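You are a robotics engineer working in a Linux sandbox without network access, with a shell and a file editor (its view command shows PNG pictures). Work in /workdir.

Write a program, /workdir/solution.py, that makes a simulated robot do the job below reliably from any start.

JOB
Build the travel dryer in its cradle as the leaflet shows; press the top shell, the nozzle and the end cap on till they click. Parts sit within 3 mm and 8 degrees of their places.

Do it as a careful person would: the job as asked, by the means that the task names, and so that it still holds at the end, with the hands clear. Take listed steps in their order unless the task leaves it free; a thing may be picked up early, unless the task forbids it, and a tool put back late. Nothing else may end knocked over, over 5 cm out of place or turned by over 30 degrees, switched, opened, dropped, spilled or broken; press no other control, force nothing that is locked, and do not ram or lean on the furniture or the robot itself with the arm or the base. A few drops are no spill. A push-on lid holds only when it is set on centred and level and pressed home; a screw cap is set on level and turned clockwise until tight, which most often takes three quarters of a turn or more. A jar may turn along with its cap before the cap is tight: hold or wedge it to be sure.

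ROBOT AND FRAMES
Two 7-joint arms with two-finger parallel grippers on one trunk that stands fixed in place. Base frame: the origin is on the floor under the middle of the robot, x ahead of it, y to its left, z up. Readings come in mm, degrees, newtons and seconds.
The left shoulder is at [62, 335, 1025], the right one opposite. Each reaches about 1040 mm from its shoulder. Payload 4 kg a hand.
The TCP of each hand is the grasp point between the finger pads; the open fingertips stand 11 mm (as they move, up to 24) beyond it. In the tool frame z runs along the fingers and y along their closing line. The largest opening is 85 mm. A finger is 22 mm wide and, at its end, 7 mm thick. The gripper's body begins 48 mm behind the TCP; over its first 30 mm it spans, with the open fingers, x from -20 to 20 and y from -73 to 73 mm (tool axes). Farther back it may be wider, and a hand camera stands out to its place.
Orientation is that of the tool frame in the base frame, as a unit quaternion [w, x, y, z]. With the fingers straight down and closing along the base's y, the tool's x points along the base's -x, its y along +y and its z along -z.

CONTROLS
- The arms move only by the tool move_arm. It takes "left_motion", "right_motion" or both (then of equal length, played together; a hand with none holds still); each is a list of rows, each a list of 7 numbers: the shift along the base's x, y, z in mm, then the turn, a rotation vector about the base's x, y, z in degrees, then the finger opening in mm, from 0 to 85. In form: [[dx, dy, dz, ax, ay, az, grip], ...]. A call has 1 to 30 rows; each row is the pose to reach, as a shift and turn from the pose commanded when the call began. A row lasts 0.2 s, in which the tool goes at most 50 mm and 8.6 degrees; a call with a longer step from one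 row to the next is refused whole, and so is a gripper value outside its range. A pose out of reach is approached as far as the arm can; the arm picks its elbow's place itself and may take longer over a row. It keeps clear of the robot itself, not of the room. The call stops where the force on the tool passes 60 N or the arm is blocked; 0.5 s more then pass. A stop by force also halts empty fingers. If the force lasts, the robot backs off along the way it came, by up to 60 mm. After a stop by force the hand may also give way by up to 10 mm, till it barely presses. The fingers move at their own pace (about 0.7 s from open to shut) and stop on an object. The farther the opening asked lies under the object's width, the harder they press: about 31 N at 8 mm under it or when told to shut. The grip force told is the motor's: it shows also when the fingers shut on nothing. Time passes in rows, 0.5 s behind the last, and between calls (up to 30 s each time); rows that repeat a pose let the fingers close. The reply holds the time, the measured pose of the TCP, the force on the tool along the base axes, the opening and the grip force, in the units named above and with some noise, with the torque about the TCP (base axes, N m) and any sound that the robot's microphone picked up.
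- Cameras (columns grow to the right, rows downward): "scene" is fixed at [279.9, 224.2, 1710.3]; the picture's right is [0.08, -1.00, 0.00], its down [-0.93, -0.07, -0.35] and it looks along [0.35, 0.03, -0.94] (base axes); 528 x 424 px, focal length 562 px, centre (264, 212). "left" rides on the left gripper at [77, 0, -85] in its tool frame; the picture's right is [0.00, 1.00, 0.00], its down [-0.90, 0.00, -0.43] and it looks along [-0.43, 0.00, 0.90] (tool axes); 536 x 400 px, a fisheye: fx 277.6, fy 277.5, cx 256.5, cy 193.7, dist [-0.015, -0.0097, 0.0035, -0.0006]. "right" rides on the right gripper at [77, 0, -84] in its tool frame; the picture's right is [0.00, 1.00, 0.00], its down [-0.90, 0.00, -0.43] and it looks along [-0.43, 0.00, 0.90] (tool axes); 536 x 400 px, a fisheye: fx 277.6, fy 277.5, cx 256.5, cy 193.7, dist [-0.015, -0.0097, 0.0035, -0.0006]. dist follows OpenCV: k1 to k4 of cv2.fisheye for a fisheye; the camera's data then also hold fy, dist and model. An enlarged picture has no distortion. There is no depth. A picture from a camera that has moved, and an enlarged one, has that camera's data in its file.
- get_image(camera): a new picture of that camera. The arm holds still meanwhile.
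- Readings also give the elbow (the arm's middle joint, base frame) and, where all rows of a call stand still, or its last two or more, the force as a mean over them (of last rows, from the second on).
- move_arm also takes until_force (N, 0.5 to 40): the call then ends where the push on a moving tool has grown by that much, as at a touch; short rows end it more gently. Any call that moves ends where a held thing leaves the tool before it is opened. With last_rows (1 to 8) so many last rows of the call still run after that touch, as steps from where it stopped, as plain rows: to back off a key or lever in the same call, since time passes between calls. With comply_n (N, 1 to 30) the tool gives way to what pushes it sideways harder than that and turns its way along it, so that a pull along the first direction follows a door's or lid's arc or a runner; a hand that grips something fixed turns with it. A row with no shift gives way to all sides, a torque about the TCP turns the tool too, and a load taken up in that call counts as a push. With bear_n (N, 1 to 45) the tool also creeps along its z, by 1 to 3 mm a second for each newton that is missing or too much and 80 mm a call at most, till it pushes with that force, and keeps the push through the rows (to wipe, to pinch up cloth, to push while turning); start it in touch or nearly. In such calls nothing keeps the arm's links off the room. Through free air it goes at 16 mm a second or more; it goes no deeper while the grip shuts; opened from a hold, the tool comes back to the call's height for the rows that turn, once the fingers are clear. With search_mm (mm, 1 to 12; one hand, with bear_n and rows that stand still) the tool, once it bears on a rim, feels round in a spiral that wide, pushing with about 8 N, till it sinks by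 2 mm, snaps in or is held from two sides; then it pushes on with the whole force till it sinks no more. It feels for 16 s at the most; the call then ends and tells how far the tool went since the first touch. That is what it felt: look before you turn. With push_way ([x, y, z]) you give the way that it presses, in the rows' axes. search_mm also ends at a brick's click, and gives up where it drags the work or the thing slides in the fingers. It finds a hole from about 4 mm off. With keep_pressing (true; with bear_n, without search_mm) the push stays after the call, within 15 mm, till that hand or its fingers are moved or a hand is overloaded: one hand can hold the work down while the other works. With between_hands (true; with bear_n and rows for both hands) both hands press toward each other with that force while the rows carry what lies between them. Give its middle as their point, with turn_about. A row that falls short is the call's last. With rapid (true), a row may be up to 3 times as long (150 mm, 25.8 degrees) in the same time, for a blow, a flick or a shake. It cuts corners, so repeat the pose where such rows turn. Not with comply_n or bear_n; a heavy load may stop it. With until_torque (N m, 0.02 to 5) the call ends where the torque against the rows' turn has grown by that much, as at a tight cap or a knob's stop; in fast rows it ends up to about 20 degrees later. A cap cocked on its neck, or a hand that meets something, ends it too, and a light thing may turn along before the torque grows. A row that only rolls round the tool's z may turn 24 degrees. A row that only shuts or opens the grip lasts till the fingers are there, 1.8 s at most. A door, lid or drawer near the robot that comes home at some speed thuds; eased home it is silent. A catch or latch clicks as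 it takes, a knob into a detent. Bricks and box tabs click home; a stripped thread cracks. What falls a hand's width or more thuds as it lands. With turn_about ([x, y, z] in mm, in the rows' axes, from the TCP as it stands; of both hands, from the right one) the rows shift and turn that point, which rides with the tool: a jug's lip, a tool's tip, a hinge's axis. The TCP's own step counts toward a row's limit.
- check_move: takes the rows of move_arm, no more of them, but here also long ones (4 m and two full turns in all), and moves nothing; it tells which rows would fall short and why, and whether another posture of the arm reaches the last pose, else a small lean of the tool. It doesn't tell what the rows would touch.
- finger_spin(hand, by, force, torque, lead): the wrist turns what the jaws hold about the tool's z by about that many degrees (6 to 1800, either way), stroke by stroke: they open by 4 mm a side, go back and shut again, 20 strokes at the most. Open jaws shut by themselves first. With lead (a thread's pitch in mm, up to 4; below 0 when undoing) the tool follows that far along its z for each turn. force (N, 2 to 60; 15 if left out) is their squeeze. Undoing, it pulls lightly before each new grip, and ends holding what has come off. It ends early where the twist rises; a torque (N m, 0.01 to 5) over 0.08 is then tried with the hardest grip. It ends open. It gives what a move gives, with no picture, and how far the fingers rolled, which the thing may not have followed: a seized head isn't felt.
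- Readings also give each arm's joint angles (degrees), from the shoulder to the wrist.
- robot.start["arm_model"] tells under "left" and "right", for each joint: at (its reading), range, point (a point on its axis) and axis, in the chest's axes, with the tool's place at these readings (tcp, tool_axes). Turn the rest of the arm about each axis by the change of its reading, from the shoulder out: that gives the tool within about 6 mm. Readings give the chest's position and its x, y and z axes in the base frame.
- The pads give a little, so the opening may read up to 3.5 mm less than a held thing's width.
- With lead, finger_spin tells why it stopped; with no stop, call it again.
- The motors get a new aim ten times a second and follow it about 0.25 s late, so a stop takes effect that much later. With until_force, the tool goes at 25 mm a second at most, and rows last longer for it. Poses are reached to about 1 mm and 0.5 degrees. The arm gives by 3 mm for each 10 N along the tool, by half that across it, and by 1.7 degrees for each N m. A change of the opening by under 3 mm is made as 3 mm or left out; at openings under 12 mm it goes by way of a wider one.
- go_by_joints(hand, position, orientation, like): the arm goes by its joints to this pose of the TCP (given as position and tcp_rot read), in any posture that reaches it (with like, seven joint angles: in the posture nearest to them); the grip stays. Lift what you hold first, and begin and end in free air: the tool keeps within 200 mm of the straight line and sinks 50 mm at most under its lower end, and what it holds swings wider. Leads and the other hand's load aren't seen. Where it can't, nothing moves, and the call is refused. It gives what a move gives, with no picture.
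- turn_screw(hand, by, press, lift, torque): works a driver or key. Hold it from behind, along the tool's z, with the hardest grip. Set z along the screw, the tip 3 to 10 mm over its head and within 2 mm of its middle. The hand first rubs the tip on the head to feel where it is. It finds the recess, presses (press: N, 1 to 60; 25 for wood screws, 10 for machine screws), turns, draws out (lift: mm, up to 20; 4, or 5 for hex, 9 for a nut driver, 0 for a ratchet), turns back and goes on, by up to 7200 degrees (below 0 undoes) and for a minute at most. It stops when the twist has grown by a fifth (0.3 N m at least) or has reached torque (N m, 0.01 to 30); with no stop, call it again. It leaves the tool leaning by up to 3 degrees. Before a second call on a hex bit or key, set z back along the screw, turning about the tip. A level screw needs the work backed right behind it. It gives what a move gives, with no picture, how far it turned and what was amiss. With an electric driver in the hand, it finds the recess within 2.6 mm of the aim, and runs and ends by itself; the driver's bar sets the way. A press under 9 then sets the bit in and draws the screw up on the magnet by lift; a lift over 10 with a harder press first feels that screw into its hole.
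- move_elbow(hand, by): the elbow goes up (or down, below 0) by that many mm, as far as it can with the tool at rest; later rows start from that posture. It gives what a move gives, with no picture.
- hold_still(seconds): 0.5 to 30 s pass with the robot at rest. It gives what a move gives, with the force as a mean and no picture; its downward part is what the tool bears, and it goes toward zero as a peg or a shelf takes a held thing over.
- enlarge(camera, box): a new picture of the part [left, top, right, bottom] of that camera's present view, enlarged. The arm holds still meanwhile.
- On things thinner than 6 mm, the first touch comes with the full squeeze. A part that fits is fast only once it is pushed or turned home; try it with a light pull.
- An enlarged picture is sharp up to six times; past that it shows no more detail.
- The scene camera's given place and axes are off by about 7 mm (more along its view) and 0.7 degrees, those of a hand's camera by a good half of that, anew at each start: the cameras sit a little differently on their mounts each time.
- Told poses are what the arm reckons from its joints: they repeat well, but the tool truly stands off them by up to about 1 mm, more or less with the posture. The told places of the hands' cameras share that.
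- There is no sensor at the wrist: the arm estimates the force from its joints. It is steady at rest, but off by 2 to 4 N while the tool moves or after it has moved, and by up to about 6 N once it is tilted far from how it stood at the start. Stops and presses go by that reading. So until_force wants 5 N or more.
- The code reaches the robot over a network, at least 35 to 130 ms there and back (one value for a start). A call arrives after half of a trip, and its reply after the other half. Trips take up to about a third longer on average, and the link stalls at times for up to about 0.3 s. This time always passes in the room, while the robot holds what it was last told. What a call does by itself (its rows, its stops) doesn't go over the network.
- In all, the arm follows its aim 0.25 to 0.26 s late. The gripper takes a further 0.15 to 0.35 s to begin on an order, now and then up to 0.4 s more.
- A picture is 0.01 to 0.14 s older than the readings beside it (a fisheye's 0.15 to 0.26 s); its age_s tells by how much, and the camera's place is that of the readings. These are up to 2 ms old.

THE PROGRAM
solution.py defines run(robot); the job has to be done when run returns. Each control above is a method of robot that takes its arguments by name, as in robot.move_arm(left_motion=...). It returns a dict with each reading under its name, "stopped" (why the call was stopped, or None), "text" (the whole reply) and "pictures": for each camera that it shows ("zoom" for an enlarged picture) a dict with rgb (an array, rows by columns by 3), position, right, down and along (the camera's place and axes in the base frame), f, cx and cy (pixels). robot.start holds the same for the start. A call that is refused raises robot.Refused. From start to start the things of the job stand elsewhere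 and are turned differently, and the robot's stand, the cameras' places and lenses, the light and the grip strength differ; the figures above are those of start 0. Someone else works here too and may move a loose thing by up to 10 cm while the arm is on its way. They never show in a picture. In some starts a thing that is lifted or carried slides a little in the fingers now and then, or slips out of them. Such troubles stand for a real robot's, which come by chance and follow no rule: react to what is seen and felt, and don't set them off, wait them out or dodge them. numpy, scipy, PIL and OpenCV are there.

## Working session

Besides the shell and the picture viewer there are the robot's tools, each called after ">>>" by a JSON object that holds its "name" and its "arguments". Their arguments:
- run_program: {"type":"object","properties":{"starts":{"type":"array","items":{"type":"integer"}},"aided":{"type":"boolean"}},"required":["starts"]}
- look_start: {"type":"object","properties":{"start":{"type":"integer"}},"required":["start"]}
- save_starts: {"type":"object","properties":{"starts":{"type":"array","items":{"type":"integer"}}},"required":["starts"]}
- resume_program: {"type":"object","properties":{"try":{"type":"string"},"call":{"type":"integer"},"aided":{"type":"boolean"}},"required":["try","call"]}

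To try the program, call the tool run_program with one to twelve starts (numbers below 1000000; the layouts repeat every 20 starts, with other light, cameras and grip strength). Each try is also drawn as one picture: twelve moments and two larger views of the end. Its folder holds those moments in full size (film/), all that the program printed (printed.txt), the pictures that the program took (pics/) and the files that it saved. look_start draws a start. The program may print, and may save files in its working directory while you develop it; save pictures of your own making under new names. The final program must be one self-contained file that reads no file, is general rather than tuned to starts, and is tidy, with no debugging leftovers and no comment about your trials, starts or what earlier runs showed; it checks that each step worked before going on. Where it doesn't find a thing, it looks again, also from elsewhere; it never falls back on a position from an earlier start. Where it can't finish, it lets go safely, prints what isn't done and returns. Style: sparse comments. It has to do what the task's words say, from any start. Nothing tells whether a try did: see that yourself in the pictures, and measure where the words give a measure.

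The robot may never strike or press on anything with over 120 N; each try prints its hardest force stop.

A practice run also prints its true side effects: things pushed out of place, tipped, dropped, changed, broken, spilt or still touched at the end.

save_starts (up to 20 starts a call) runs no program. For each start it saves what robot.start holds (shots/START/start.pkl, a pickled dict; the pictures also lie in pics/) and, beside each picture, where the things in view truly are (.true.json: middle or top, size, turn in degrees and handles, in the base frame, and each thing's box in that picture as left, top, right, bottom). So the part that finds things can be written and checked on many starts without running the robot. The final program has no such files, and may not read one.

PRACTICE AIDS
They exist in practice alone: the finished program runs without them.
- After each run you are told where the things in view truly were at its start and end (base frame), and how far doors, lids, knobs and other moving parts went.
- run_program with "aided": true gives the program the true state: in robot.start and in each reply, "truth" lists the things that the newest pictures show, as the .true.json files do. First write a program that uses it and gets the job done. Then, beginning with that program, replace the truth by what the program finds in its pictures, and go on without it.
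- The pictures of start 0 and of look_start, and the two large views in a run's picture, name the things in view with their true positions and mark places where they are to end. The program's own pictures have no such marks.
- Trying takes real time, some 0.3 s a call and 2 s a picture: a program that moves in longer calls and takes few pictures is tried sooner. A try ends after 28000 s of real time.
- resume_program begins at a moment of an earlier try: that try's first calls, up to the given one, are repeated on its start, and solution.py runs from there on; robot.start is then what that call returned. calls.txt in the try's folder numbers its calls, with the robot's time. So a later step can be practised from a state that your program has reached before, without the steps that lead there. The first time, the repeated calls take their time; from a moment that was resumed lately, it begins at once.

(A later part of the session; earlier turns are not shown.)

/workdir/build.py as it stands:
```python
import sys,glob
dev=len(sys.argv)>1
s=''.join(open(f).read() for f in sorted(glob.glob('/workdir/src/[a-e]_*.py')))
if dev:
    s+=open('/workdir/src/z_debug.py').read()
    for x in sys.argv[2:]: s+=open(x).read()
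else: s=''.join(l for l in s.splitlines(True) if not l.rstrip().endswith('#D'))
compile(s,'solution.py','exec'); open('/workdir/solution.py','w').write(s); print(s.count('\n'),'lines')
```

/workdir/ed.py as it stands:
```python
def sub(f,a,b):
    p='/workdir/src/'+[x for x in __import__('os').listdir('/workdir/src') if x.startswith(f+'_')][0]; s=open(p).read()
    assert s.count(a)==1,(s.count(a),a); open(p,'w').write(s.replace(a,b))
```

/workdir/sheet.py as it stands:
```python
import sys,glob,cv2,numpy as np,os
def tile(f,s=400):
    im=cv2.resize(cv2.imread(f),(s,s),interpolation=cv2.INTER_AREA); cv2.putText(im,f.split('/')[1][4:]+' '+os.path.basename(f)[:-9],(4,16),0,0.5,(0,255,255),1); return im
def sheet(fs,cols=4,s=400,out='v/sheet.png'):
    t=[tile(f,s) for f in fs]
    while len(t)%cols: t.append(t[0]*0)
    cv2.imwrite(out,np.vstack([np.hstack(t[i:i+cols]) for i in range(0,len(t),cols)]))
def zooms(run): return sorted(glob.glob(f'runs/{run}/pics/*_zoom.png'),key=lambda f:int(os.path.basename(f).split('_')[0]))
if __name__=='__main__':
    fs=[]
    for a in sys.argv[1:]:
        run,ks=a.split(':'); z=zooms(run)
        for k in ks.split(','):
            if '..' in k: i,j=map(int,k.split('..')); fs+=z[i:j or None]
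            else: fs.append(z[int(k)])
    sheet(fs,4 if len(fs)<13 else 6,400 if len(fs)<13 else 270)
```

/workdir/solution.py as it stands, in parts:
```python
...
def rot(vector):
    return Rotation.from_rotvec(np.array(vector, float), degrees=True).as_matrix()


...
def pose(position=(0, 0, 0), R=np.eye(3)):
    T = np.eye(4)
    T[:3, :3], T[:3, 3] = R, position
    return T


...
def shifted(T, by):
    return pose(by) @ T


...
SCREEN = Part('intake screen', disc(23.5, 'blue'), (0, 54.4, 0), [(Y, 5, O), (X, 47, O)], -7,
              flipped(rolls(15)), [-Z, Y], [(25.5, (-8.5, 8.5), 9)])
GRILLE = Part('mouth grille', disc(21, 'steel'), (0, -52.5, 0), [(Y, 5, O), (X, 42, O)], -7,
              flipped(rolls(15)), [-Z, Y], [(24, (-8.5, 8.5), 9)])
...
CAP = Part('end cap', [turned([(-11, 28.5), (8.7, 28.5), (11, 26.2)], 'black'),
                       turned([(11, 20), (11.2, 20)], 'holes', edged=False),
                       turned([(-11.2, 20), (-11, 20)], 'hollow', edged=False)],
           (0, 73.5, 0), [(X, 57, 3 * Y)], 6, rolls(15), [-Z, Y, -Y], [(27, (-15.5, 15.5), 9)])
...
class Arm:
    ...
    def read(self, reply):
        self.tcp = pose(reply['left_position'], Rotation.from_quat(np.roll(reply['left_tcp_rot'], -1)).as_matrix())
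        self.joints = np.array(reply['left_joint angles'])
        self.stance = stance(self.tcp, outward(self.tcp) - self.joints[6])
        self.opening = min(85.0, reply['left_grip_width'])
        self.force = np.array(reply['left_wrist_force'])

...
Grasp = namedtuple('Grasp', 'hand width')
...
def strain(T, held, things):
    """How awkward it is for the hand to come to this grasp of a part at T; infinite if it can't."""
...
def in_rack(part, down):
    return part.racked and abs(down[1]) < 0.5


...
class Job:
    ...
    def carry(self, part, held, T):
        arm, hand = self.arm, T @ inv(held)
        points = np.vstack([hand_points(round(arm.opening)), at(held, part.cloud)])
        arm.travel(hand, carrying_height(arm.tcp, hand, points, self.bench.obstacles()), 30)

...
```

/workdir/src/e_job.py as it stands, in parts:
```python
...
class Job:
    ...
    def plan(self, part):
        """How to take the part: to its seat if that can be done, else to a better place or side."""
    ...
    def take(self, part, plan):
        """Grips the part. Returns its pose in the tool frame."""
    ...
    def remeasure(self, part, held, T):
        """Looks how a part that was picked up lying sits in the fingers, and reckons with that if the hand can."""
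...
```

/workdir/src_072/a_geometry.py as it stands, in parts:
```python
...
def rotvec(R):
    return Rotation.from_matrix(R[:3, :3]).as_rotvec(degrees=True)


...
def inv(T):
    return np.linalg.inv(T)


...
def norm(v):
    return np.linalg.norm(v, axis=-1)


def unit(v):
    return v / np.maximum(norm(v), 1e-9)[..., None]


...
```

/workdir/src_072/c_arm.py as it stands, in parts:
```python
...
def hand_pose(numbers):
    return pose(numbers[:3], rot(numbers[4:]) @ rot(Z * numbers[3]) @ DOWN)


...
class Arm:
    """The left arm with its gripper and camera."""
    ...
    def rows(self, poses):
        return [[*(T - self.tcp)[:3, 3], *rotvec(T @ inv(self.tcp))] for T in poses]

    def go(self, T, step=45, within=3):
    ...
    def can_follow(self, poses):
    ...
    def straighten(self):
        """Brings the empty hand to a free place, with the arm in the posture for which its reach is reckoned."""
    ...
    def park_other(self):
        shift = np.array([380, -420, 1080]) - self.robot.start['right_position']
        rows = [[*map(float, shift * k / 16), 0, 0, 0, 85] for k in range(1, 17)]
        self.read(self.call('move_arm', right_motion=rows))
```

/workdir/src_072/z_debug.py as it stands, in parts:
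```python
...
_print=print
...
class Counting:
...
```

```bash
cd /workdir && for s in 640 643; do echo == $s; awk '/DROP/{f=1} f' runs/074_start$s/log.txt | grep -v "check:\|joints" | cut -c1-190 | head -48; done
```

```text
== 640
74s c29 p7 DROP end cap end ca [154, 229, 26] -130 141
74s c29 p7 PRINT it slipped from the fingers
86s c36 p8 end cap leads [0.26 0.18 0.16 0.16] [[758.8 412.8] [758.9 416.5] [762.1 409.7] [768.0 414.1]] TRUE [182, 231, 11] -108 180
93s c42 p11 end cap changes []
104s c52 p16 nozzle survey 0.81 T[598.5 423.6 766.0][0.42 0.37 -0.01]
104s c52 p16 heater survey 0.81 T[751.4 410.5 760.0][-0.00 -0.00 11.4]
104s c52 p16 top shell survey 0.80 T[766.1 99.5 748.2][-0.23 -0.93 -9.9]
104s c52 p16 fan motor survey 0.78 T[777.9 490.6 760.0][-0.00 -0.00 26.3]
104s c52 p16 capacitor survey 0.78 T[570.6 269.9 750.5][0.00 -0.00 57.2]
104s c52 p16 intake screen survey 0.78 T[683.9 498.4 763.5][-0.70 -0.00 -0.82]
104s c52 p16 cold shot button survey 0.72 T[612.8 -2.8 750.5][-0.00 -0.00 -42.4]
104s c52 p16 switch block survey 0.68 T[568.6 209.6 750.5][-0.00 0.00 -176.1]
104s c52 p16 cord inlet survey 0.65 T[803.9 295.0 750.5][0.00 0.00 132.0]
104s c52 p16 mouth grille survey 0.60 T[683.0 418.7 761.0][-0.74 0.01 0.05]
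104s c52 p16 end cap survey 0.37 T[782.1 286.8 768.5][-0.56 -0.53 86.8]
104s c52 p16 end cap leads [[0.37 [782.1 286.8]] [0.34 [800.2 288.4]] [0.34 [783.0 286.9]] [0.33 [684.6 329.1]]]
141s c56 p18 end cap examine [779.2 287.0 768.5] [0.46 0.42 0.33 0.32] T[782.6 309.8 768.5][5.7 5.7 89.2] TRUE [182, 231, 11] -108 180
168s c60 p20 end cap examine [799.5 291.2 768.5] [0.45 0.44 0.32 0.30] T[782.8 311.6 768.5][6.0 5.9 88.9] TRUE [182, 231, 11] -108 180
188s c64 p22 end cap examine [703.3 292.4 785.3] [0.19 0.09 0.08 0.08] T[759.5 414.5 804.3][114.4 98.3 -30.1] TRUE [182, 231, 11] -108 180
215s c74 p27 nozzle survey 0.82 T[597.1 425.9 766.0][-0.44 -0.55 -0.17]
215s c74 p27 cold shot button survey 0.78 T[611.6 -0.94 750.5][-0.00 -0.00 -42.7]
215s c74 p27 capacitor survey 0.76 T[569.5 274.1 750.5][-0.00 -0.00 62.0]
215s c74 p27 cord inlet survey 0.76 T[802.9 296.2 750.5][0.00 0.00 129.1]
215s c74 p27 intake screen survey 0.75 T[683.1 499.6 763.5][0.69 0.01 -0.45]
215s c74 p27 switch block survey 0.74 T[567.9 210.9 750.5][-0.00 -0.00 -175.1]
215s c74 p27 top shell survey 0.72 T[765.6 102.3 748.6][0.85 -1.8 -10.1]
215s c74 p27 fan motor survey 0.69 T[776.6 492.4 760.0][0.00 -0.00 29.0]
215s c74 p27 heater survey 0.69 T[750.4 411.7 760.0][-0.00 0.00 11.4]
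215s c74 p27 mouth grille survey 0.62 T[682.2 420.2 761.0][-0.45 0.01 -0.99]
215s c74 p27 end cap leads [[0.46 [777.6 496.0]] [0.44 [783.0 496.9]] [0.37 [782.8 497.2]] [0.27 [785.4 488.7]]]
254s c78 p29 end cap examine [778.9 493.4 768.6] [0.14] T[769.3 460.3 808.3][18.7 34.4 -90.3] TRUE [182, 231, 11] -108 180
254s c79 p29 end cap take [786.8 304.3 788.4 -3.6 14.4 -8.3 0.00] put [594.8 509.0 789.5 -90.1 -15.0 0.02 0.00] 57 False
277s c82 p30 end cap glance [0.41 0.40 0.38] T[783.0 308.7 768.6][5.9 6.0 90.3]
284s c87 p30 end cap grip 48.0 [0.58 -0.42 -0.39]
286s c88 p30 PRINT it is not between the fingers as it should be
292s c94 p30 end cap take [786.8 304.3 788.4 -3.6 14.4 -8.3 0.00] put [594.8 509.0 789.5 -90.1 -15.0 0.02 0.00] 57 False
299s c97 p31 end cap glance [0.39 0.38 0.37] T[782.9 309.1 768.6][6.1 6.2 90.5]
308s c102 p33 end cap examine [779.7 309.8 768.9] [0.36 0.35 0.28 0.28] T[783.2 307.5 768.7][5.1 5.1 89.3] TRUE [182, 231, 11] -108 180
325s c104 p34 end cap leads [0.31] [[777.5 293.4]] TRUE [182, 231, 11] -108 180
332s c110 p37 end cap changes []
339s c114 p39 end cap examine [703.3 292.4 785.3] [0.25 0.25 0.18 0.17] T[782.7 287.8 768.8][5.9 -5.0 -94.6] TRUE [182, 231, 11] -108 180
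360s c118 p41 end cap examine [698.4 316.4 745.3] [0.28 0.26 0.26] T[665.3 331.5 768.7][0.26 0.52 -89.9] TRUE [182, 231, 11] -108 180
384s c122 p43 end cap examine [668.2 331.5 768.7] [0.38 0.34 0.32 0.31] T[678.0 321.4 768.6][1.6 -0.04 -6.5] TRUE [182, 231, 11] -108 180
411s c127 p45 end cap examine [777.5 293.4 748.3] [0.35 0.35 0.28 0.26] T[783.1 312.0 768.5][5.1 5.1 89.9] TRUE [182, 231, 11] -108 180
432s c137 p50 heater survey 0.81 T[751.3 410.5 760.0][-0.00 -0.00 11.3]
432s c137 p50 top shell survey 0.81 T[766.8 100.9 747.9][-0.18 -0.76 -9.8]
432s c137 p50 nozzle survey 0.78 T[597.3 423.8 766.0][0.38 -0.23 -0.72]
432s c137 p50 capacitor survey 0.78 T[570.5 269.9 750.5][0.00 -0.00 57.5]
== 643
76s c29 p7 DROP end cap end ca [630, 507, 760] 97 158
76s c29 p7 PRINT it slipped from the fingers
88s c36 p8 end cap leads [0.56 0.53 0.52 0.49] [[629.6 509.6] [646.2 515.2] [635.5 508.1] [646.0 501.5]] TRUE [630, 507, 760] 97 158
97s c40 p10 end cap examine [629.6 509.6 754.1] [0.55 0.52 0.49 0.49] T[630.8 506.6 760.5][78.0 102.1 82.3] TRUE [630, 507, 760] 97 158
97s c41 p10 end cap take [623.8 506.9 774.3 -4.5 -1.9 -36.4 0.00] put [599.1 499.4 780.4 -91.9 30.0 -0.97 0.00] 57 False
118s c48 p10 end cap grip 56.8 [-0.24 -0.17 0.07]
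124s c52 p11 end cap remeasure [0.76 0.76 0.76] [0.11 -1.6 -0.33] [-1.5 0.09 2.5] T[598.7 507.7 783.8][172.7 1.5 46.6] TRUE [599, 510, 785] 1 91
129s c57 p11 short [9.5 [0 0]] [-0.27 -0.02 9.0] [0.00 0.20 2.0]
135s c62 p11 short [9.9 [0 1.5]] [-0.37 0.98 9.4] [-2.9 -0.40 1.2]
140s c67 p11 short [2.7 [0 -1.5]] [0.23 -1.0 2.2] [-1.2 0.00 2.1]
144s c71 p11 AFTER end ca [597, 510, 768] 0 90
144s c76 p11 end cap take [599.3 506.2 782.2 -91.9 0.00 -0.00 0.00] put [599.3 506.2 782.2 -91.9 0.00 -0.00 0.00] 57 False
149s c80 p12 end cap glance [0.96 0.73 0.58] T[597.0 507.3 768.2][-173.3 1.1 -46.4]
149s c85 p12 end cap take [596.9 504.1 781.9 -90.5 0.77 -0.02 0.00] put [599.3 506.2 782.2 -91.9 0.00 -0.00 0.00] 57 False
157s c88 p12 end cap grip 56.4 [0.22 0.34 0.32]
160s c92 p13 end cap remeasure [0.48 0.48 0.38] [0.12 0.84 -0.56] [0.58 0.13 0.44] T[598.9 509.7 783.5][-173.7 2.0 -46.1] TRUE [599, 512, 785] -1 91
165s c97 p13 short [2.6 [0 0]] [0.02 -0.09 2.1] [-1.6 1.9 0.90]
169s c101 p13 AFTER end ca [597, 510, 768] -1 90
169s c106 p13 end cap take [599.3 506.2 782.2 -91.9 0.00 -0.00 0.00] put [599.3 506.2 782.2 -91.9 0.00 -0.00 0.00] 57 False
172s c109 p14 end cap glance [0.97 0.80 0.72] T[596.5 507.4 768.3][-173.6 2.1 -46.5]
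172s c114 p14 end cap take [596.4 504.3 782.0 -91.2 0.58 -0.02 0.00] put [599.3 506.2 782.2 -91.9 0.00 -0.00 0.00] 57 False
182s c119 p14 end cap grip 56.4 [0.16 0.14 0.36]
185s c123 p15 end cap remeasure [0.47 0.47 0.37] [0.10 0.76 -0.85] [1.1 0.05 0.26] T[599.7 510.1 783.3][-173.2 3.0 -46.2] TRUE [599, 512, 784] -2 91
190s c128 p15 short [2.1 [0 0]] [-0.54 -0.36 1.6] [-0.10 -0.90 1.3]
194s c132 p15 AFTER end ca [597, 511, 768] -1 90
194s c137 p15 end cap take [599.3 506.2 782.2 -91.9 0.00 -0.00 0.00] put [599.3 506.2 782.2 -91.9 0.00 -0.00 0.00] 57 False
198s c140 p16 end cap glance [0.95 0.87 0.63] T[595.8 509.5 767.5][1.0 0.01 -1.5]
198s c146 p16 end cap take [595.9 512.5 782.2 -91.5 -0.00 0.00 0.00] put [595.9 512.5 782.2 -91.5 -0.00 0.00 0.00] 57 False
207s c151 p16 end cap grip 56.4 [-0.05 0.02 -0.16]
209s c154 p17 end cap remeasure [0.71 0.71 0.71] [0.10 -0.22 -0.75] [-3.7 0.14 0.73] T[595.7 509.0 782.4][-3.5 0.09 -0.73] TRUE [596, 510, 783] -1 91
213s c158 p17 short [9.2 [0 0]] [0.88 -0.22 8.7] [-0.80 -0.30 1.6]
218s c162 p17 short [10.1 [0 1.5]] [-0.02 0.98 9.6] [0.90 -0.50 0.50]
223s c167 p17 short [0.48 [0 -1.5]] [0.48 -1.3 -0.02] [-0.30 2.0 2.0]
227s c171 p17 AFTER end ca [596, 510, 769] 0 90
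227s c177 p17 end cap take [595.9 512.5 782.2 -91.5 -0.00 0.00 0.00] put [595.9 512.5 782.2 -91.5 -0.00 0.00 0.00] 57 False
232s c181 p18 end cap glance [0.97 0.74 0.50] T[596.5 509.7 768.3][0.66 -0.01 0.09]
232s c187 p18 end cap take [596.5 512.7 782.2 -89.9 -0.00 -0.00 0.00] put [596.5 512.7 782.2 -89.9 -0.00 -0.00 0.00] 57 False
241s c192 p18 end cap grip 56.4 [-0.03 0.03 -0.36]
243s c195 p19 end cap remeasure [0.92 0.73 0.74] [0.10 0.56 -0.87] [0.32 0.24 -0.30] T[596.1 510.1 782.2][0.65 0.24 -0.47] TRUE [596, 510, 784] -1 89
246s c198 p19 short [0.02 [0 0]] [0.14 0.13 -0.48] [0.20 1.8 0.30]
251s c202 p19 AFTER end ca [597, 510, 768] 0 90
251s c203 p19 end cap take [596.5 512.7 782.2 90.1 0.00 -0.00 0.00] put [743.2 369.3 799.0 90.0 -0.00 -0.00 0.00] 57 True
260s c208 p20 end cap glance [0.89 0.75 0.48] T[596.2 510.1 768.1][-0.27 0.00 0.22]
260s c209 p20 end cap take [596.2 513.1 782.2 90.2 0.00 -0.00 0.00] put [743.2 369.3 799.0 90.0 -0.00 -0.00 0.00] 57 True
266s c212 p20 end cap grip 56.4 [0.47 0.59 -0.16]
266s c213 p21 end cap in hand 0.71 [0.49 -0.49 0.00]
272s c219 p21 DROP end cap end ca [594, 499, 763] 20 180
272s c219 p21 PRINT it slipped from the fingers
```

```bash
cd /workdir && grep -n "^def unit" -A3 src/a_geometry.py && python3 - <<'EOF'
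from ed import sub
sub('c', '''        return [[*(T - self.tcp)[:3, 3], *rotvec(T @ inv(self.tcp))] for T in poses]
''', '''        rows = [np.zeros(6)]
        for T in poses:
            turn = rotvec(T @ inv(self.tcp))
            # Past half a turn, the turn goes on the same way round.
            turn = min(turn, turn - 360 * unit(turn), key=lambda other: norm(other - rows[-1][3:]))
            rows.append(np.r_[(T - self.tcp)[:3, 3], turn])
        return rows[1:]
''')
sub('e', '''        held = self.take(part, plan)
        if plan.end is not None:''', '''        held = self.take(part, plan)
        bench.attempts.pop()
        if plan.end is not None:''')
EOF
cat > xg.py <<'EOF'

def run(robot):
    robot=Counting(robot); job=Job(robot); arm=job.arm
    arm.park_other(); arm.straighten()
    for h0,h1 in (-91.9,90),(90,-95),(-120,140):
        arm.go(hand_pose(np.r_[596,507,900,h0,O]))
        P=[hand_pose(np.r_[596,507,890,h0,O]),hand_pose(np.r_[743,369,850,h1,O]),hand_pose(np.r_[743,369,800,h1,O])]
        new=arm.can_follow(P); rows=Arm.rows
        Arm.rows=lambda self,poses:[[*(T - self.tcp)[:3, 3], *rotvec(T @ inv(self.tcp))] for T in poses]
        old=arm.can_follow(P); Arm.rows=rows
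        _print(h0,h1,arm.joints,'unwrapped',new,'wrapped',old)
EOF
python3 build.py dev xg.py
```

```text
51:def unit(v):
52-    return v / np.maximum(norm(v), 1e-9)[..., None]
53-
54-
1859 lines
```

>>> {"name": "run_program", "arguments": {"starts": [643], "aided": true}}

```text
start 643: the program ran to its end; ended at 32 s after 13 calls; force stops 0; side effects: none; picture: runs/075_start643/film.png
truly, at the start (base frame, mm): heater middle [766.0, 425.0, 760.0], turned 152.0 degrees; fan motor middle [830.0, 521.0, 760.0], turned -130.0 degrees; mouth grille middle [682.0, 420.0, 761.0], turned 0.0 degrees; intake screen middle [682.0, 500.0, 764.0], turned 0.0 degrees; cold shot button middle [623.0, 182.0, 750.0], turned -84.0 degrees; switch block middle [568.0, 178.0, 750.0], turned 60.0 degrees; capacitor middle [593.0, 11.0, 750.0], turned -13.0 degrees; cord inlet middle [562.0, 288.0, 750.0], turned 100.0 degrees; top shell middle [730.0, 98.0, 763.0], turned -90.0 degrees; slim nozzle middle [596.0, 410.0, 766.0], turned 90.0 degrees; end cap middle [595.0, 511.0, 769.0], turned 180.0 degrees; filter cap middle [728.0, -188.0, 884.0], turned -25.0 degrees
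truly, at the end (base frame, mm): heater middle [766.0, 425.0, 760.0], turned 152.0 degrees; fan motor middle [830.0, 521.0, 760.0], turned -130.0 degrees; mouth grille middle [682.0, 420.0, 761.0], turned 0.0 degrees; intake screen middle [682.0, 500.0, 764.0], turned 0.0 degrees; cold shot button middle [623.0, 182.0, 750.0], turned -84.0 degrees; switch block middle [568.0, 178.0, 750.0], turned 60.0 degrees; capacitor middle [593.0, 11.0, 750.0], turned -13.0 degrees; cord inlet middle [562.0, 288.0, 750.0], turned 100.0 degrees; top shell middle [730.0, 98.0, 763.0], turned -90.0 degrees; slim nozzle middle [596.0, 410.0, 766.0], turned 90.0 degrees; end cap middle [595.0, 511.0, 769.0], turned 180.0 degrees; bottom shell middle [690.0, 293.0, 771.0], turned -90.0 degrees; travel dryer leaflet middle [939.0, 255.0, 873.0], turned -91.0 degrees; little funnel middle [703.0, -416.0, 762.0], turned -90.0 degrees
-91.9 90 [-29.1  43.5 -20.8  72.4  15.5  66.9  99.6] unwrapped True wrapped False
90 -95 [ -5.7  42.3  24.   74.2 -17.5  66.8 -58.8] unwrapped True wrapped False
-120 140 [-32.6  44.8 -28.   72.3  21.   68.1 123.5] unwrapped True wrapped False
```

```bash
cd /workdir && python3 - <<'EOF'
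from ed import sub
sub('e', '''        for share in 1, 0.5, 0:
            seen = inv(arm.tcp) @ pose(U[:3, 3], rot(share * rotvec(U @ inv(now))) @ now[:3, :3])
            if good > 0.4 and strain(T, Grasp(inv(seen), arm.opening), []) < np.inf and arm.can_follow([T @ inv(seen)]):
                return seen
        return held
''', '''        if good > 0.4:
            for share in 1, 0.5, 0:
                seen = inv(arm.tcp) @ pose(U[:3, 3], rot(share * rotvec(U @ inv(now))) @ now[:3, :3])
                if strain(T, Grasp(inv(seen), arm.opening), []) < np.inf and arm.can_follow([T @ inv(seen)]):
                    return seen
        return held
''')
sub('e', '''        self.carry(part, held, shifted(T, 15 * Z))
        if part is CAP and in_rack(part, -T[2, :3]):
            held = self.remeasure(part, held, T)
        arm, hand = self.arm, T @ inv(held)
        if part in (SCREEN, GRILLE, CAP) and in_rack(part, -T[2, :3]):
''', '''        self.carry(part, held, shifted(T, 15 * Z))
        into_slot = part in (SCREEN, GRILLE, CAP) and in_rack(part, -T[2, :3])
        if into_slot and part is CAP:
            held = self.remeasure(part, held, T)
        arm, hand = self.arm, T @ inv(held)
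        if into_slot:
''')
EOF
python3 build.py && awk 'length>120' solution.py | wc -l && python3 -m pyflakes solution.py; python3 -c "import ast;ast.parse(open('solution.py').read())" && grep -n "note(\|#D\|trace(\|keep(" solution.py; cp solution.py final_076.py; rm -rf src_076; cp -r src src_076; diff final_072.py final_076.py
```

```text
1771 lines
0
717:    return 1.0 if (np.trace(R[:3, :3]) > 2.8 if part.racked else part.upright(T)) else 0.88
842c842,848
<         return [[*(T - self.tcp)[:3, 3], *rotvec(T @ inv(self.tcp))] for T in poses]
---
>         rows = [np.zeros(6)]
>         for T in poses:
>             turn = rotvec(T @ inv(self.tcp))
>             # Past half a turn, the turn goes on the same way round.
>             turn = min(turn, turn - 360 * unit(turn), key=lambda other: norm(other - rows[-1][3:]))
>             rows.append(np.r_[(T - self.tcp)[:3, 3], turn])
>         return rows[1:]
1239,1240c1245,1246
<         sure, U = max(((seen.sure * (1.25 if part.same(seen.pose, T, 7, 12) else 1), seen.pose) for seen in found),
<                       key=lambda seen: seen[0])
---
>         sure, U = max(((seen.sure * (1.25 if part.same(seen.pose, T, 7, 12) else 0.85), seen.pose)
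>                        for seen in found), key=lambda seen: seen[0])
1491a1498,1514
>     def remeasure(self, part, held, T):
>         """Looks how a part that was picked up lying sits in the fingers, and reckons with that if the hand can."""
>         arm, now, others = self.arm, self.arm.tcp @ held, self.bench.things(part)
>         view, found = arm.view(at(now, part.middle), 20 + 0.6 * part.size), []
>         for pitch in -16, 0, 16:
>             U = pose(now[:3, 3], rot(arm.tcp[:3, 1] * pitch) @ now[:3, :3])
>             for reach in 4, 1.5:
>                 U, share = fit(part.shape, U, [view], [4, 0.5, 4, 1, 12, 1], reach, others, arm.tcp[:3, :3])
>             found.append((rate(view, part, U, others, share)[0], U))
>         good, U = max(found, key=lambda found: found[0])
>         if good > 0.4:
>             for share in 1, 0.5, 0:
>                 seen = inv(arm.tcp) @ pose(U[:3, 3], rot(share * rotvec(U @ inv(now))) @ now[:3, :3])
>                 if strain(T, Grasp(inv(seen), arm.opening), []) < np.inf and arm.can_follow([T @ inv(seen)]):
>                     return seen
>         return held
> 
1493d1515
<         arm, hand = self.arm, T @ inv(held)
1495,1496c1517,1522
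<         if part in (SCREEN, GRILLE):
<             self.lower(hand, 2.5, [(0, 0), (0, 1.5), (0, -1.5), (0, 3), (0, -3)])
---
>         into_slot = part in (SCREEN, GRILLE, CAP) and in_rack(part, -T[2, :3])
>         if into_slot and part is CAP:
>             held = self.remeasure(part, held, T)
>         arm, hand = self.arm, T @ inv(held)
>         if into_slot:
>             self.lower(hand, 2.5 + 2 * (part is CAP), [(0, 0), (0, 1.5), (0, -1.5), (0, 3), (0, -3), (0, 5), (0, -5)])
1694a1721
>         bench.attempts.pop()
python3.13: No module named pyflakes
```

>>> {"name": "run_program", "arguments": {"starts": [708,709,710,711,712,713,714,715,716,717,718,719]}}

```text
start 708: the program ran to its end; ended at 436 s after 324 calls; force stops 0; side effects: none; picture: runs/076_start708/film.png
truly, at the start (base frame, mm): heater middle [764.0, 365.0, 760.0], turned 162.0 degrees; fan motor middle [776.0, 487.0, 760.0], turned -103.0 degrees; mouth grille middle [682.0, 370.0, 761.0], turned 0.0 degrees; intake screen middle [682.0, 450.0, 764.0], turned 0.0 degrees; cold shot button middle [811.0, 300.0, 750.0], turned 79.0 degrees; switch block middle [687.0, 408.0, 750.0], turned 50.0 degrees; capacitor middle [540.0, 218.0, 750.0], turned -166.0 degrees; cord inlet middle [575.0, -1.0, 750.0], turned -68.0 degrees; top shell middle [706.0, 38.0, 763.0], turned -97.0 degrees; slim nozzle middle [596.0, 360.0, 766.0], turned 90.0 degrees; end cap middle [595.0, 461.0, 769.0], turned 180.0 degrees; bottom shell middle [690.0, 243.0, 771.0], turned -90.0 degrees; new fan middle [668.0, -103.0, 752.0], turned -90.0 degrees
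truly, at the end (base frame, mm): heater middle [743.0, 222.0, 786.0], turned -99.0 degrees; fan motor middle [743.0, 268.0, 786.0], turned -96.0 degrees; mouth grille middle [743.0, 190.0, 786.0], turned -36.0 degrees; intake screen middle [743.0, 296.0, 786.0], turned -3.0 degrees; cold shot button middle [700.0, 250.0, 785.0], turned -89.0 degrees; switch block middle [671.0, 251.0, 785.0], turned -90.0 degrees; capacitor middle [642.0, 257.0, 785.0], turned -91.0 degrees; cord inlet middle [618.0, 257.0, 785.0], turned -90.0 degrees; top shell middle [690.0, 242.0, 801.0], turned -90.0 degrees; slim nozzle middle [744.0, 156.0, 786.0], turned -148.0 degrees; end cap middle [743.0, 316.0, 786.0], turned 178.0 degrees; bottom shell middle [690.0, 242.0, 771.0], turned -90.0 degrees; travel dryer leaflet middle [938.0, 205.0, 873.0], turned -89.0 degrees; filter cap middle [728.0, -238.0, 884.0], turned -25.0 degrees; new fan middle [668.0, -103.0, 752.0], turned -90.0 degrees

start 709: the program ran to its end; ended at 470 s after 349 calls; force stops 0; side effects: none; picture: runs/076_start709/film.png
truly, at the start (base frame, mm): heater middle [787.0, 416.0, 760.0], turned 163.0 degrees; fan motor middle [775.0, 529.0, 760.0], turned -91.0 degrees; mouth grille middle [682.0, 420.0, 761.0], turned 0.0 degrees; intake screen middle [682.0, 500.0, 764.0], turned 0.0 degrees; cold shot button middle [560.0, 63.0, 750.0], turned -164.0 degrees; switch block middle [566.0, 343.0, 750.0], turned 122.0 degrees; capacitor middle [743.0, -5.0, 750.0], turned -83.0 degrees; cord inlet middle [608.0, 88.0, 750.0], turned 162.0 degrees; top shell middle [730.0, 98.0, 763.0], turned -90.0 degrees; slim nozzle middle [596.0, 410.0, 766.0], turned 90.0 degrees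; end cap middle [595.0, 511.0, 769.0], turned 180.0 degrees; filter cap middle [728.0, -188.0, 884.0], turned -25.0 degrees; new fan middle [668.0, -53.0, 752.0], turned -90.0 degrees; bottom shell middle [690.0, 293.0, 771.0], turned -90.0 degrees
truly, at the end (base frame, mm): heater middle [744.0, 271.0, 786.0], turned -76.0 degrees; fan motor middle [744.0, 318.0, 786.0], turned -85.0 degrees; mouth grille middle [743.0, 239.0, 786.0], turned 0.0 degrees; intake screen middle [743.0, 347.0, 786.0], turned 3.0 degrees; cold shot button middle [700.0, 300.0, 785.0], turned -90.0 degrees; switch block middle [671.0, 300.0, 785.0], turned -91.0 degrees; capacitor middle [642.0, 306.0, 785.0], turned -90.0 degrees; cord inlet middle [619.0, 306.0, 785.0], turned -90.0 degrees; top shell middle [690.0, 292.0, 801.0], turned -90.0 degrees; slim nozzle middle [743.0, 206.0, 786.0], turned -178.0 degrees; end cap middle [743.0, 366.0, 786.0], turned 178.0 degrees; bottom shell middle [690.0, 292.0, 771.0], turned -90.0 degrees; travel dryer leaflet middle [933.0, 294.0, 873.0], turned -91.0 degrees; little funnel middle [703.0, -416.0, 762.0], turned -90.0 degrees; new fan middle [668.0, -53.0, 752.0], turned -90.0 degrees

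start 710: the program ran to its end; ended at 613 s after 413 calls; force stops 0; side effects: none; picture: runs/076_start710/film.png
truly, at the start (base frame, mm): heater middle [784.0, 428.0, 760.0], turned 177.0 degrees; fan motor middle [770.0, 512.0, 760.0], turned -116.0 degrees; mouth grille middle [682.0, 420.0, 761.0], turned 0.0 degrees; intake screen middle [682.0, 500.0, 764.0], turned 0.0 degrees; cold shot button middle [698.0, 464.0, 750.0], turned -133.0 degrees; switch block middle [554.0, 259.0, 750.0], turned 174.0 degrees; capacitor middle [596.0, 185.0, 750.0], turned 82.0 degrees; cord inlet middle [584.0, -27.0, 750.0], turned 93.0 degrees; top shell middle [723.0, 79.0, 763.0], turned -86.0 degrees; slim nozzle middle [596.0, 410.0, 766.0], turned 90.0 degrees; end cap middle [595.0, 511.0, 769.0], turned 180.0 degrees
truly, at the end (base frame, mm): heater middle [743.0, 271.0, 786.0], turned -106.0 degrees; fan motor middle [743.0, 318.0, 786.0], turned -102.0 degrees; mouth grille middle [743.0, 240.0, 786.0], turned -11.0 degrees; intake screen middle [743.0, 347.0, 786.0], turned 30.0 degrees; cold shot button middle [700.0, 300.0, 785.0], turned -90.0 degrees; switch block middle [672.0, 301.0, 785.0], turned -90.0 degrees; capacitor middle [642.0, 306.0, 785.0], turned 90.0 degrees; cord inlet middle [619.0, 307.0, 785.0], turned -90.0 degrees; top shell middle [690.0, 292.0, 801.0], turned -90.0 degrees; slim nozzle middle [743.0, 206.0, 785.0], turned 20.0 degrees; end cap middle [743.0, 366.0, 786.0], turned 179.0 degrees; bottom shell middle [690.0, 292.0, 771.0], turned -90.0 degrees; travel dryer leaflet middle [941.0, 284.0, 873.0], turned -91.0 degrees; new fan middle [668.0, -53.0, 752.0], turned -90.0 degrees; little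 funnel middle [703.0, -416.0, 762.0], turned -90.0 degrees
fan motor: it slipped from the fingers; trying again
switch block: it slipped from the fingers; trying again

start 711: the program ran to its end; ended at 466 s after 333 calls; force stops 0; side effects: none; picture: runs/076_start711/film.png
truly, at the start (base frame, mm): heater middle [791.0, 440.0, 760.0], turned 154.0 degrees; fan motor middle [754.0, 515.0, 760.0], turned -95.0 degrees; mouth grille middle [682.0, 420.0, 761.0], turned 0.0 degrees; intake screen middle [682.0, 500.0, 764.0], turned 0.0 degrees; cold shot button middle [608.0, 114.0, 750.0], turned 62.0 degrees; switch block middle [589.0, 179.0, 750.0], turned -169.0 degrees; capacitor middle [572.0, 332.0, 750.0], turned -86.0 degrees; cord inlet middle [577.0, 58.0, 750.0], turned 46.0 degrees; top shell middle [733.0, 107.0, 761.0], turned -4.0 degrees; slim nozzle middle [596.0, 410.0, 766.0], turned 90.0 degrees; end cap middle [595.0, 511.0, 769.0], turned 180.0 degrees; new fan middle [668.0, -53.0, 752.0], turned -90.0 degrees; filter cap middle [728.0, -188.0, 884.0], turned -25.0 degrees; blow-dryer body middle [749.0, -142.0, 813.0], turned -25.0 degrees
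truly, at the end (base frame, mm): heater middle [743.0, 271.0, 786.0], turned 2.0 degrees; fan motor middle [743.0, 318.0, 786.0], turned -65.0 degrees; intake screen middle [743.0, 347.0, 786.0], turned -1.0 degrees; cold shot button middle [700.0, 300.0, 785.0], turned -90.0 degrees; switch block middle [671.0, 300.0, 785.0], turned -89.0 degrees; capacitor middle [641.0, 306.0, 785.0], turned -90.0 degrees; cord inlet middle [618.0, 306.0, 785.0], turned -90.0 degrees; top shell middle [690.0, 293.0, 801.0], turned -90.0 degrees; slim nozzle middle [743.0, 207.0, 785.0], turned 17.0 degrees; end cap middle [743.0, 366.0, 786.0], turned 180.0 degrees; bottom shell middle [690.0, 293.0, 771.0], turned -90.0 degrees; travel dryer leaflet middle [943.0, 302.0, 873.0], turned -89.0 degrees; little funnel middle [703.0, -416.0, 762.0], turned -90.0 degrees

start 712: the program ran to its end; ended at 829 s after 589 calls; force stops 0; side effects: none; picture: runs/076_start712/film.png
truly, at the start (base frame, mm): heater middle [796.0, 409.0, 760.0], turned -176.0 degrees; fan motor middle [760.0, 506.0, 760.0], turned -97.0 degrees; mouth grille middle [682.0, 420.0, 761.0], turned 0.0 degrees; intake screen middle [682.0, 500.0, 764.0], turned 0.0 degrees; cold shot button middle [554.0, 236.0, 750.0], turned 66.0 degrees; switch block middle [578.0, 84.0, 750.0], turned 167.0 degrees; capacitor middle [684.0, -3.0, 750.0], turned -129.0 degrees; cord inlet middle [739.0, -22.0, 750.0], turned -161.0 degrees; top shell middle [730.0, 98.0, 763.0], turned -90.0 degrees; slim nozzle middle [596.0, 410.0, 766.0], turned 90.0 degrees; end cap middle [595.0, 511.0, 769.0], turned 180.0 degrees; square lotion bottle middle [708.0, -483.0, 779.0], turned -82.0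 degrees; little funnel middle [703.0, -416.0, 762.0], turned -90.0 degrees; kit caddy middle [738.0, -621.0, 754.0], turned -90.0 degrees; square spray bottle middle [788.0, -483.0, 779.0], turned -82.0 degrees; square shampoo bottle middle [788.0, -416.0, 779.0], turned -82.0 degrees
truly, at the end (base frame, mm): heater middle [743.0, 270.0, 786.0], turned -68.0 degrees; fan motor middle [743.0, 318.0, 786.0], turned -87.0 degrees; mouth grille middle [743.0, 239.0, 786.0], turned 0.0 degrees; intake screen middle [743.0, 346.0, 786.0], turned 0.0 degrees; cold shot button middle [700.0, 300.0, 785.0], turned -90.0 degrees; switch block middle [671.0, 300.0, 785.0], turned -90.0 degrees; capacitor middle [642.0, 306.0, 785.0], turned -90.0 degrees; cord inlet middle [619.0, 306.0, 785.0], turned -90.0 degrees; top shell middle [690.0, 292.0, 801.0], turned -90.0 degrees; slim nozzle middle [743.0, 206.0, 785.0], turned 173.0 degrees; end cap middle [743.0, 366.0, 786.0], turned 179.0 degrees; bottom shell middle [690.0, 292.0, 771.0], turned -90.0 degrees; travel dryer leaflet middle [941.0, 305.0, 873.0], turned -90.0 degrees; new fan middle [668.0, -53.0, 752.0], turned -90.0 degrees; little funnel middle [703.0, -416.0, 762.0], turned -90.0 degrees
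intake screen: it slipped from the fingers; trying again
top shell: it slipped from the fingers; trying again

start 713: the program ran to its end; ended at 440 s after 327 calls; force stops 0; side effects: none; picture: runs/076_start713/film.png
truly, at the start (base frame, mm): heater middle [780.0, 356.0, 760.0], turned -177.0 degrees; fan motor middle [772.0, 461.0, 760.0], turned -101.0 degrees; mouth grille middle [682.0, 370.0, 761.0], turned 0.0 degrees; intake screen middle [682.0, 450.0, 764.0], turned 0.0 degrees; cold shot button middle [564.0, 286.0, 750.0], turned -124.0 degrees; switch block middle [588.0, 77.0, 750.0], turned -46.0 degrees; capacitor middle [569.0, 196.0, 750.0], turned 32.0 degrees; cord inlet middle [618.0, -59.0, 750.0], turned -25.0 degrees; top shell middle [711.0, 70.0, 763.0], turned -89.0 degrees; slim nozzle middle [596.0, 360.0, 766.0], turned 90.0 degrees; end cap middle [595.0, 461.0, 769.0], turned 180.0 degrees; bottom shell middle [690.0, 243.0, 771.0], turned -90.0 degrees; new fan middle [668.0, -103.0, 752.0], turned -90.0 degrees
truly, at the end (base frame, mm): heater middle [743.0, 221.0, 786.0], turned -72.0 degrees; fan motor middle [744.0, 268.0, 786.0], turned -90.0 degrees; mouth grille middle [743.0, 189.0, 786.0], turned -1.0 degrees; intake screen middle [743.0, 297.0, 786.0], turned -6.0 degrees; cold shot button middle [700.0, 250.0, 785.0], turned -90.0 degrees; switch block middle [671.0, 250.0, 785.0], turned -90.0 degrees; capacitor middle [642.0, 256.0, 785.0], turned 90.0 degrees; cord inlet middle [619.0, 257.0, 785.0], turned -90.0 degrees; top shell middle [690.0, 242.0, 801.0], turned -90.0 degrees; slim nozzle middle [743.0, 156.0, 787.0], turned 0.0 degrees; end cap middle [743.0, 316.0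, 786.0], turned 179.0 degrees; bottom shell middle [690.0, 242.0, 771.0], turned -90.0 degrees; travel dryer leaflet middle [937.0, 230.0, 873.0], turned -93.0 degrees; filter cap middle [728.0, -238.0, 884.0], turned -25.0 degrees; lint basket middle [728.0, -238.0, 883.0], turned -90.0 degrees; new fan middle [668.0, -103.0, 752.0], turned -90.0 degrees

start 714: the program ran to its end; ended at 401 s after 304 calls; force stops 0; side effects: none; picture: runs/076_start714/film.png
truly, at the start (base frame, mm): heater middle [747.0, 439.0, 760.0], turned -173.0 degrees; fan motor middle [767.0, 526.0, 760.0], turned -134.0 degrees; mouth grille middle [682.0, 420.0, 761.0], turned 0.0 degrees; intake screen middle [682.0, 500.0, 764.0], turned 0.0 degrees; cold shot button middle [553.0, 35.0, 750.0], turned -74.0 degrees; switch block middle [554.0, 231.0, 750.0], turned -173.0 degrees; capacitor middle [801.0, 278.0, 750.0], turned -8.0 degrees; cord inlet middle [600.0, -56.0, 750.0], turned -142.0 degrees; top shell middle [730.0, 102.0, 763.0], turned -94.0 degrees; slim nozzle middle [596.0, 410.0, 766.0], turned 90.0 degrees; end cap middle [595.0, 511.0, 769.0], turned 180.0 degrees; bottom shell middle [690.0, 293.0, 771.0], turned -90.0 degrees; new fan middle [668.0, -53.0, 752.0], turned -90.0 degrees; filter cap middle [728.0, -188.0, 884.0], turned -25.0 degrees; lint basket middle [728.0, -188.0, 883.0], turned -90.0 degrees; blow-dryer body middle [749.0, -142.0, 813.0], turned -25.0 degrees
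truly, at the end (base frame, mm): heater middle [743.0, 272.0, 786.0], turned 73.0 degrees; fan motor middle [743.0, 318.0, 786.0], turned -178.0 degrees; mouth grille middle [743.0, 241.0, 786.0], turned 0.0 degrees; intake screen middle [743.0, 347.0, 786.0], turned 9.0 degrees; cold shot button middle [700.0, 300.0, 785.0], turned -89.0 degrees; switch block middle [671.0, 300.0, 785.0], turned -89.0 degrees; cord inlet middle [618.0, 307.0, 785.0], turned -90.0 degrees; top shell middle [690.0, 293.0, 801.0], turned -90.0 degrees; slim nozzle middle [743.0, 207.0, 786.0], turned 178.0 degrees; end cap middle [743.0, 366.0, 786.0], turned -179.0 degrees; bottom shell middle [690.0, 293.0, 771.0], turned -90.0 degrees; travel dryer leaflet middle [935.0, 295.0, 873.0], turned -90.0 degrees; little funnel middle [703.0, -416.0, 762.0], turned -90.0 degrees

start 715: the program ran to its end; ended at 408 s after 307 calls; force stops 0; side effects: none; picture: runs/076_start715/film.png
truly, at the start (base frame, mm): heater middle [777.0, 378.0, 760.0], turned -153.0 degrees; fan motor middle [794.0, 458.0, 760.0], turned -81.0 degrees; mouth grille middle [682.0, 370.0, 761.0], turned 0.0 degrees; intake screen middle [682.0, 450.0, 764.0], turned 0.0 degrees; cold shot button middle [569.0, 157.0, 750.0], turned -120.0 degrees; switch block middle [568.0, 42.0, 750.0], turned -56.0 degrees; capacitor middle [690.0, 486.0, 750.0], turned -138.0 degrees; cord inlet middle [544.0, 105.0, 750.0], turned -178.0 degrees; top shell middle [715.0, 43.0, 763.0], turned -96.0 degrees; slim nozzle middle [596.0, 360.0, 766.0], turned 90.0 degrees; end cap middle [595.0, 461.0, 769.0], turned 180.0 degrees
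truly, at the end (base frame, mm): heater middle [743.0, 221.0, 786.0], turned -88.0 degrees; fan motor middle [743.0, 268.0, 786.0], turned -97.0 degrees; mouth grille middle [743.0, 190.0, 786.0], turned -1.0 degrees; intake screen middle [743.0, 296.0, 786.0], turned 8.0 degrees; cold shot button middle [700.0, 250.0, 785.0], turned -91.0 degrees; switch block middle [671.0, 250.0, 785.0], turned -90.0 degrees; capacitor middle [642.0, 256.0, 785.0], turned -90.0 degrees; cord inlet middle [619.0, 256.0, 785.0], turned -90.0 degrees; top shell middle [690.0, 242.0, 801.0], turned -90.0 degrees; slim nozzle middle [743.0, 156.0, 786.0], turned -177.0 degrees; end cap middle [743.0, 316.0, 786.0], turned 178.0 degrees; bottom shell middle [690.0, 242.0, 771.0], turned -90.0 degrees; travel dryer leaflet middle [935.0, 205.0, 873.0], turned -89.0 degrees; filter cap middle [728.0, -238.0, 884.0], turned -25.0 degrees; new fan middle [668.0, -103.0, 752.0], turned -90.0 degrees

start 716: the program ran to its end; ended at 418 s after 294 calls; force stops 0; side effects: none; picture: runs/076_start716/film.png
truly, at the start (base frame, mm): heater middle [776.0, 432.0, 760.0], turned 169.0 degrees; fan motor middle [702.0, 542.0, 760.0], turned -114.0 degrees; mouth grille middle [682.0, 420.0, 761.0], turned 0.0 degrees; intake screen middle [682.0, 500.0, 764.0], turned 0.0 degrees; cold shot button middle [604.0, 101.0, 750.0], turned 122.0 degrees; switch block middle [554.0, 174.0, 750.0], turned 63.0 degrees; capacitor middle [563.0, 57.0, 750.0], turned -112.0 degrees; cord inlet middle [795.0, -10.0, 750.0], turned 140.0 degrees; top shell middle [730.0, 98.0, 763.0], turned -90.0 degrees; slim nozzle middle [596.0, 410.0, 766.0], turned 90.0 degrees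; end cap middle [595.0, 511.0, 769.0], turned 180.0 degrees; filter cap middle [728.0, -188.0, 884.0], turned -25.0 degrees; new fan middle [668.0, -53.0, 752.0], turned -90.0 degrees
truly, at the end (base frame, mm): heater middle [743.0, 271.0, 786.0], turned -85.0 degrees; fan motor middle [743.0, 318.0, 786.0], turned -84.0 degrees; mouth grille middle [743.0, 239.0, 786.0], turned -7.0 degrees; intake screen middle [743.0, 346.0, 786.0], turned -7.0 degrees; cold shot button middle [700.0, 300.0, 785.0], turned -90.0 degrees; switch block middle [671.0, 300.0, 785.0], turned -89.0 degrees; capacitor middle [642.0, 306.0, 785.0], turned -90.0 degrees; cord inlet middle [619.0, 306.0, 785.0], turned -90.0 degrees; top shell middle [690.0, 292.0, 801.0], turned -90.0 degrees; slim nozzle middle [743.0, 207.0, 786.0], turned -180.0 degrees; end cap middle [743.0, 366.0, 786.0], turned 179.0 degrees; bottom shell middle [690.0, 292.0, 771.0], turned -90.0 degrees; travel dryer leaflet middle [926.0, 288.0, 873.0], turned -89.0 degrees; little funnel middle [703.0, -416.0, 762.0], turned -90.0 degrees; new fan middle [668.0, -53.0, 752.0], turned -90.0 degrees

start 717: the program ran to its end; ended at 414 s after 308 calls; force stops 0; side effects: none; picture: runs/076_start717/film.png
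truly, at the start (base frame, mm): heater middle [776.0, 407.0, 760.0], turned -174.0 degrees; fan motor middle [748.0, 513.0, 760.0], turned -109.0 degrees; mouth grille middle [682.0, 420.0, 761.0], turned 0.0 degrees; intake screen middle [682.0, 500.0, 764.0], turned 0.0 degrees; cold shot button middle [577.0, 315.0, 750.0], turned -89.0 degrees; switch block middle [569.0, 230.0, 750.0], turned 105.0 degrees; capacitor middle [717.0, 448.0, 750.0], turned 174.0 degrees; cord inlet middle [558.0, 94.0, 750.0], turned -162.0 degrees; top shell middle [677.0, 88.0, 761.0], turned -89.0 degrees; slim nozzle middle [596.0, 410.0, 766.0], turned 90.0 degrees; end cap middle [595.0, 511.0, 769.0], turned 180.0 degrees; new fan middle [668.0, -53.0, 752.0], turned -90.0 degrees; bottom shell middle [690.0, 293.0, 771.0], turned -90.0 degrees
truly, at the end (base frame, mm): heater middle [743.0, 272.0, 786.0], turned -105.0 degrees; fan motor middle [743.0, 319.0, 786.0], turned -92.0 degrees; mouth grille middle [743.0, 240.0, 786.0], turned 1.0 degrees; intake screen middle [743.0, 347.0, 786.0], turned 4.0 degrees; cold shot button middle [700.0, 300.0, 785.0], turned -90.0 degrees; switch block middle [672.0, 300.0, 785.0], turned -90.0 degrees; capacitor middle [642.0, 307.0, 785.0], turned 90.0 degrees; cord inlet middle [619.0, 307.0, 785.0], turned -90.0 degrees; top shell middle [690.0, 293.0, 801.0], turned -90.0 degrees; slim nozzle middle [743.0, 207.0, 786.0], turned 178.0 degrees; end cap middle [743.0, 366.0, 786.0], turned 180.0 degrees; bottom shell middle [690.0, 293.0, 771.0], turned -90.0 degrees; travel dryer leaflet middle [933.0, 301.0, 873.0], turned -88.0 degrees; little funnel middle [703.0, -416.0, 762.0], turned -90.0 degrees; new fan middle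 [668.0, -53.0, 752.0], turned -90.0 degrees

start 718: the program ran to its end; ended at 441 s after 322 calls; force stops 0; side effects: none; picture: runs/076_start718/film.png
truly, at the start (base frame, mm): heater middle [789.0, 465.0, 760.0], turned -162.0 degrees; fan motor middle [760.0, 575.0, 760.0], turned -89.0 degrees; mouth grille middle [682.0, 470.0, 761.0], turned 0.0 degrees; intake screen middle [682.0, 550.0, 764.0], turned 0.0 degrees; cold shot button middle [806.0, 388.0, 750.0], turned -115.0 degrees; switch block middle [599.0, 14.0, 750.0], turned -150.0 degrees; capacitor middle [559.0, 308.0, 750.0], turned 88.0 degrees; cord inlet middle [567.0, 233.0, 750.0], turned -95.0 degrees; top shell middle [723.0, 139.0, 763.0], turned -87.0 degrees; slim nozzle middle [596.0, 460.0, 766.0], turned 90.0 degrees; end cap middle [595.0, 561.0, 769.0], turned 180.0 degrees; new fan middle [668.0, -3.0, 752.0], turned -90.0 degrees; filter cap middle [728.0, -138.0, 884.0], turned -25.0 degrees; blow-dryer body middle [750.0, -92.0, 813.0], turned -25.0 degrees
truly, at the end (base frame, mm): heater middle [743.0, 322.0, 786.0], turned 22.0 degrees; fan motor middle [743.0, 369.0, 786.0], turned -62.0 degrees; mouth grille middle [743.0, 290.0, 786.0], turned 1.0 degrees; intake screen middle [743.0, 398.0, 786.0], turned -1.0 degrees; cold shot button middle [700.0, 351.0, 785.0], turned -90.0 degrees; switch block middle [671.0, 350.0, 785.0], turned -90.0 degrees; cord inlet middle [618.0, 357.0, 785.0], turned -90.0 degrees; top shell middle [690.0, 343.0, 801.0], turned -90.0 degrees; slim nozzle middle [743.0, 257.0, 785.0], turned 166.0 degrees; end cap middle [743.0, 416.0, 786.0], turned 180.0 degrees; bottom shell middle [690.0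, 343.0, 771.0], turned -90.0 degrees; travel dryer leaflet middle [937.0, 343.0, 873.0], turned -90.0 degrees; square lotion bottle middle [708.0, -433.0, 779.0], turned -82.0 degrees

start 719: the program ran to its end; ended at 417 s after 302 calls; force stops 0; side effects: none; picture: runs/076_start719/film.png
truly, at the start (base frame, mm): heater middle [763.0, 409.0, 760.0], turned -174.0 degrees; fan motor middle [761.0, 521.0, 760.0], turned -140.0 degrees; mouth grille middle [682.0, 420.0, 761.0], turned 0.0 degrees; intake screen middle [682.0, 500.0, 764.0], turned 0.0 degrees; cold shot button middle [576.0, 327.0, 750.0], turned 91.0 degrees; switch block middle [580.0, 52.0, 750.0], turned 84.0 degrees; capacitor middle [558.0, -28.0, 750.0], turned 180.0 degrees; cord inlet middle [584.0, 100.0, 750.0], turned 126.0 degrees; top shell middle [706.0, 79.0, 763.0], turned 85.0 degrees; slim nozzle middle [596.0, 410.0, 766.0], turned 90.0 degrees; end cap middle [595.0, 511.0, 769.0], turned 180.0 degrees; new fan middle [668.0, -53.0, 752.0], turned -90.0 degrees; filter cap middle [728.0, -188.0, 884.0], turned -25.0 degrees; bottom shell middle [690.0, 293.0, 771.0], turned -90.0 degrees
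truly, at the end (base frame, mm): heater middle [743.0, 271.0, 786.0], turned -75.0 degrees; fan motor middle [744.0, 318.0, 786.0], turned -90.0 degrees; mouth grille middle [743.0, 239.0, 786.0], turned -1.0 degrees; intake screen middle [743.0, 347.0, 786.0], turned 1.0 degrees; cold shot button middle [700.0, 300.0, 785.0], turned -90.0 degrees; switch block middle [671.0, 300.0, 785.0], turned -90.0 degrees; capacitor middle [642.0, 306.0, 785.0], turned -90.0 degrees; cord inlet middle [619.0, 307.0, 785.0], turned -90.0 degrees; top shell middle [690.0, 292.0, 801.0], turned -90.0 degrees; slim nozzle middle [744.0, 205.0, 787.0], turned 7.0 degrees; end cap middle [743.0, 366.0, 786.0], turned 178.0 degrees; bottom shell middle [690.0, 292.0, 771.0], turned -90.0 degrees; travel dryer leaflet middle [931.0, 315.0, 873.0], turned -91.0 degrees; new fan middle [668.0, -53.0, 752.0], turned -90.0 degrees; little funnel middle [703.0, -416.0, 762.0], turned -90.0 degrees
```

```bash
cd /workdir && python3 sheet.py 076_start711:-14..-10 076_start714:-14..-10 076_start718:-14..-10
```

```text
(no output)
```

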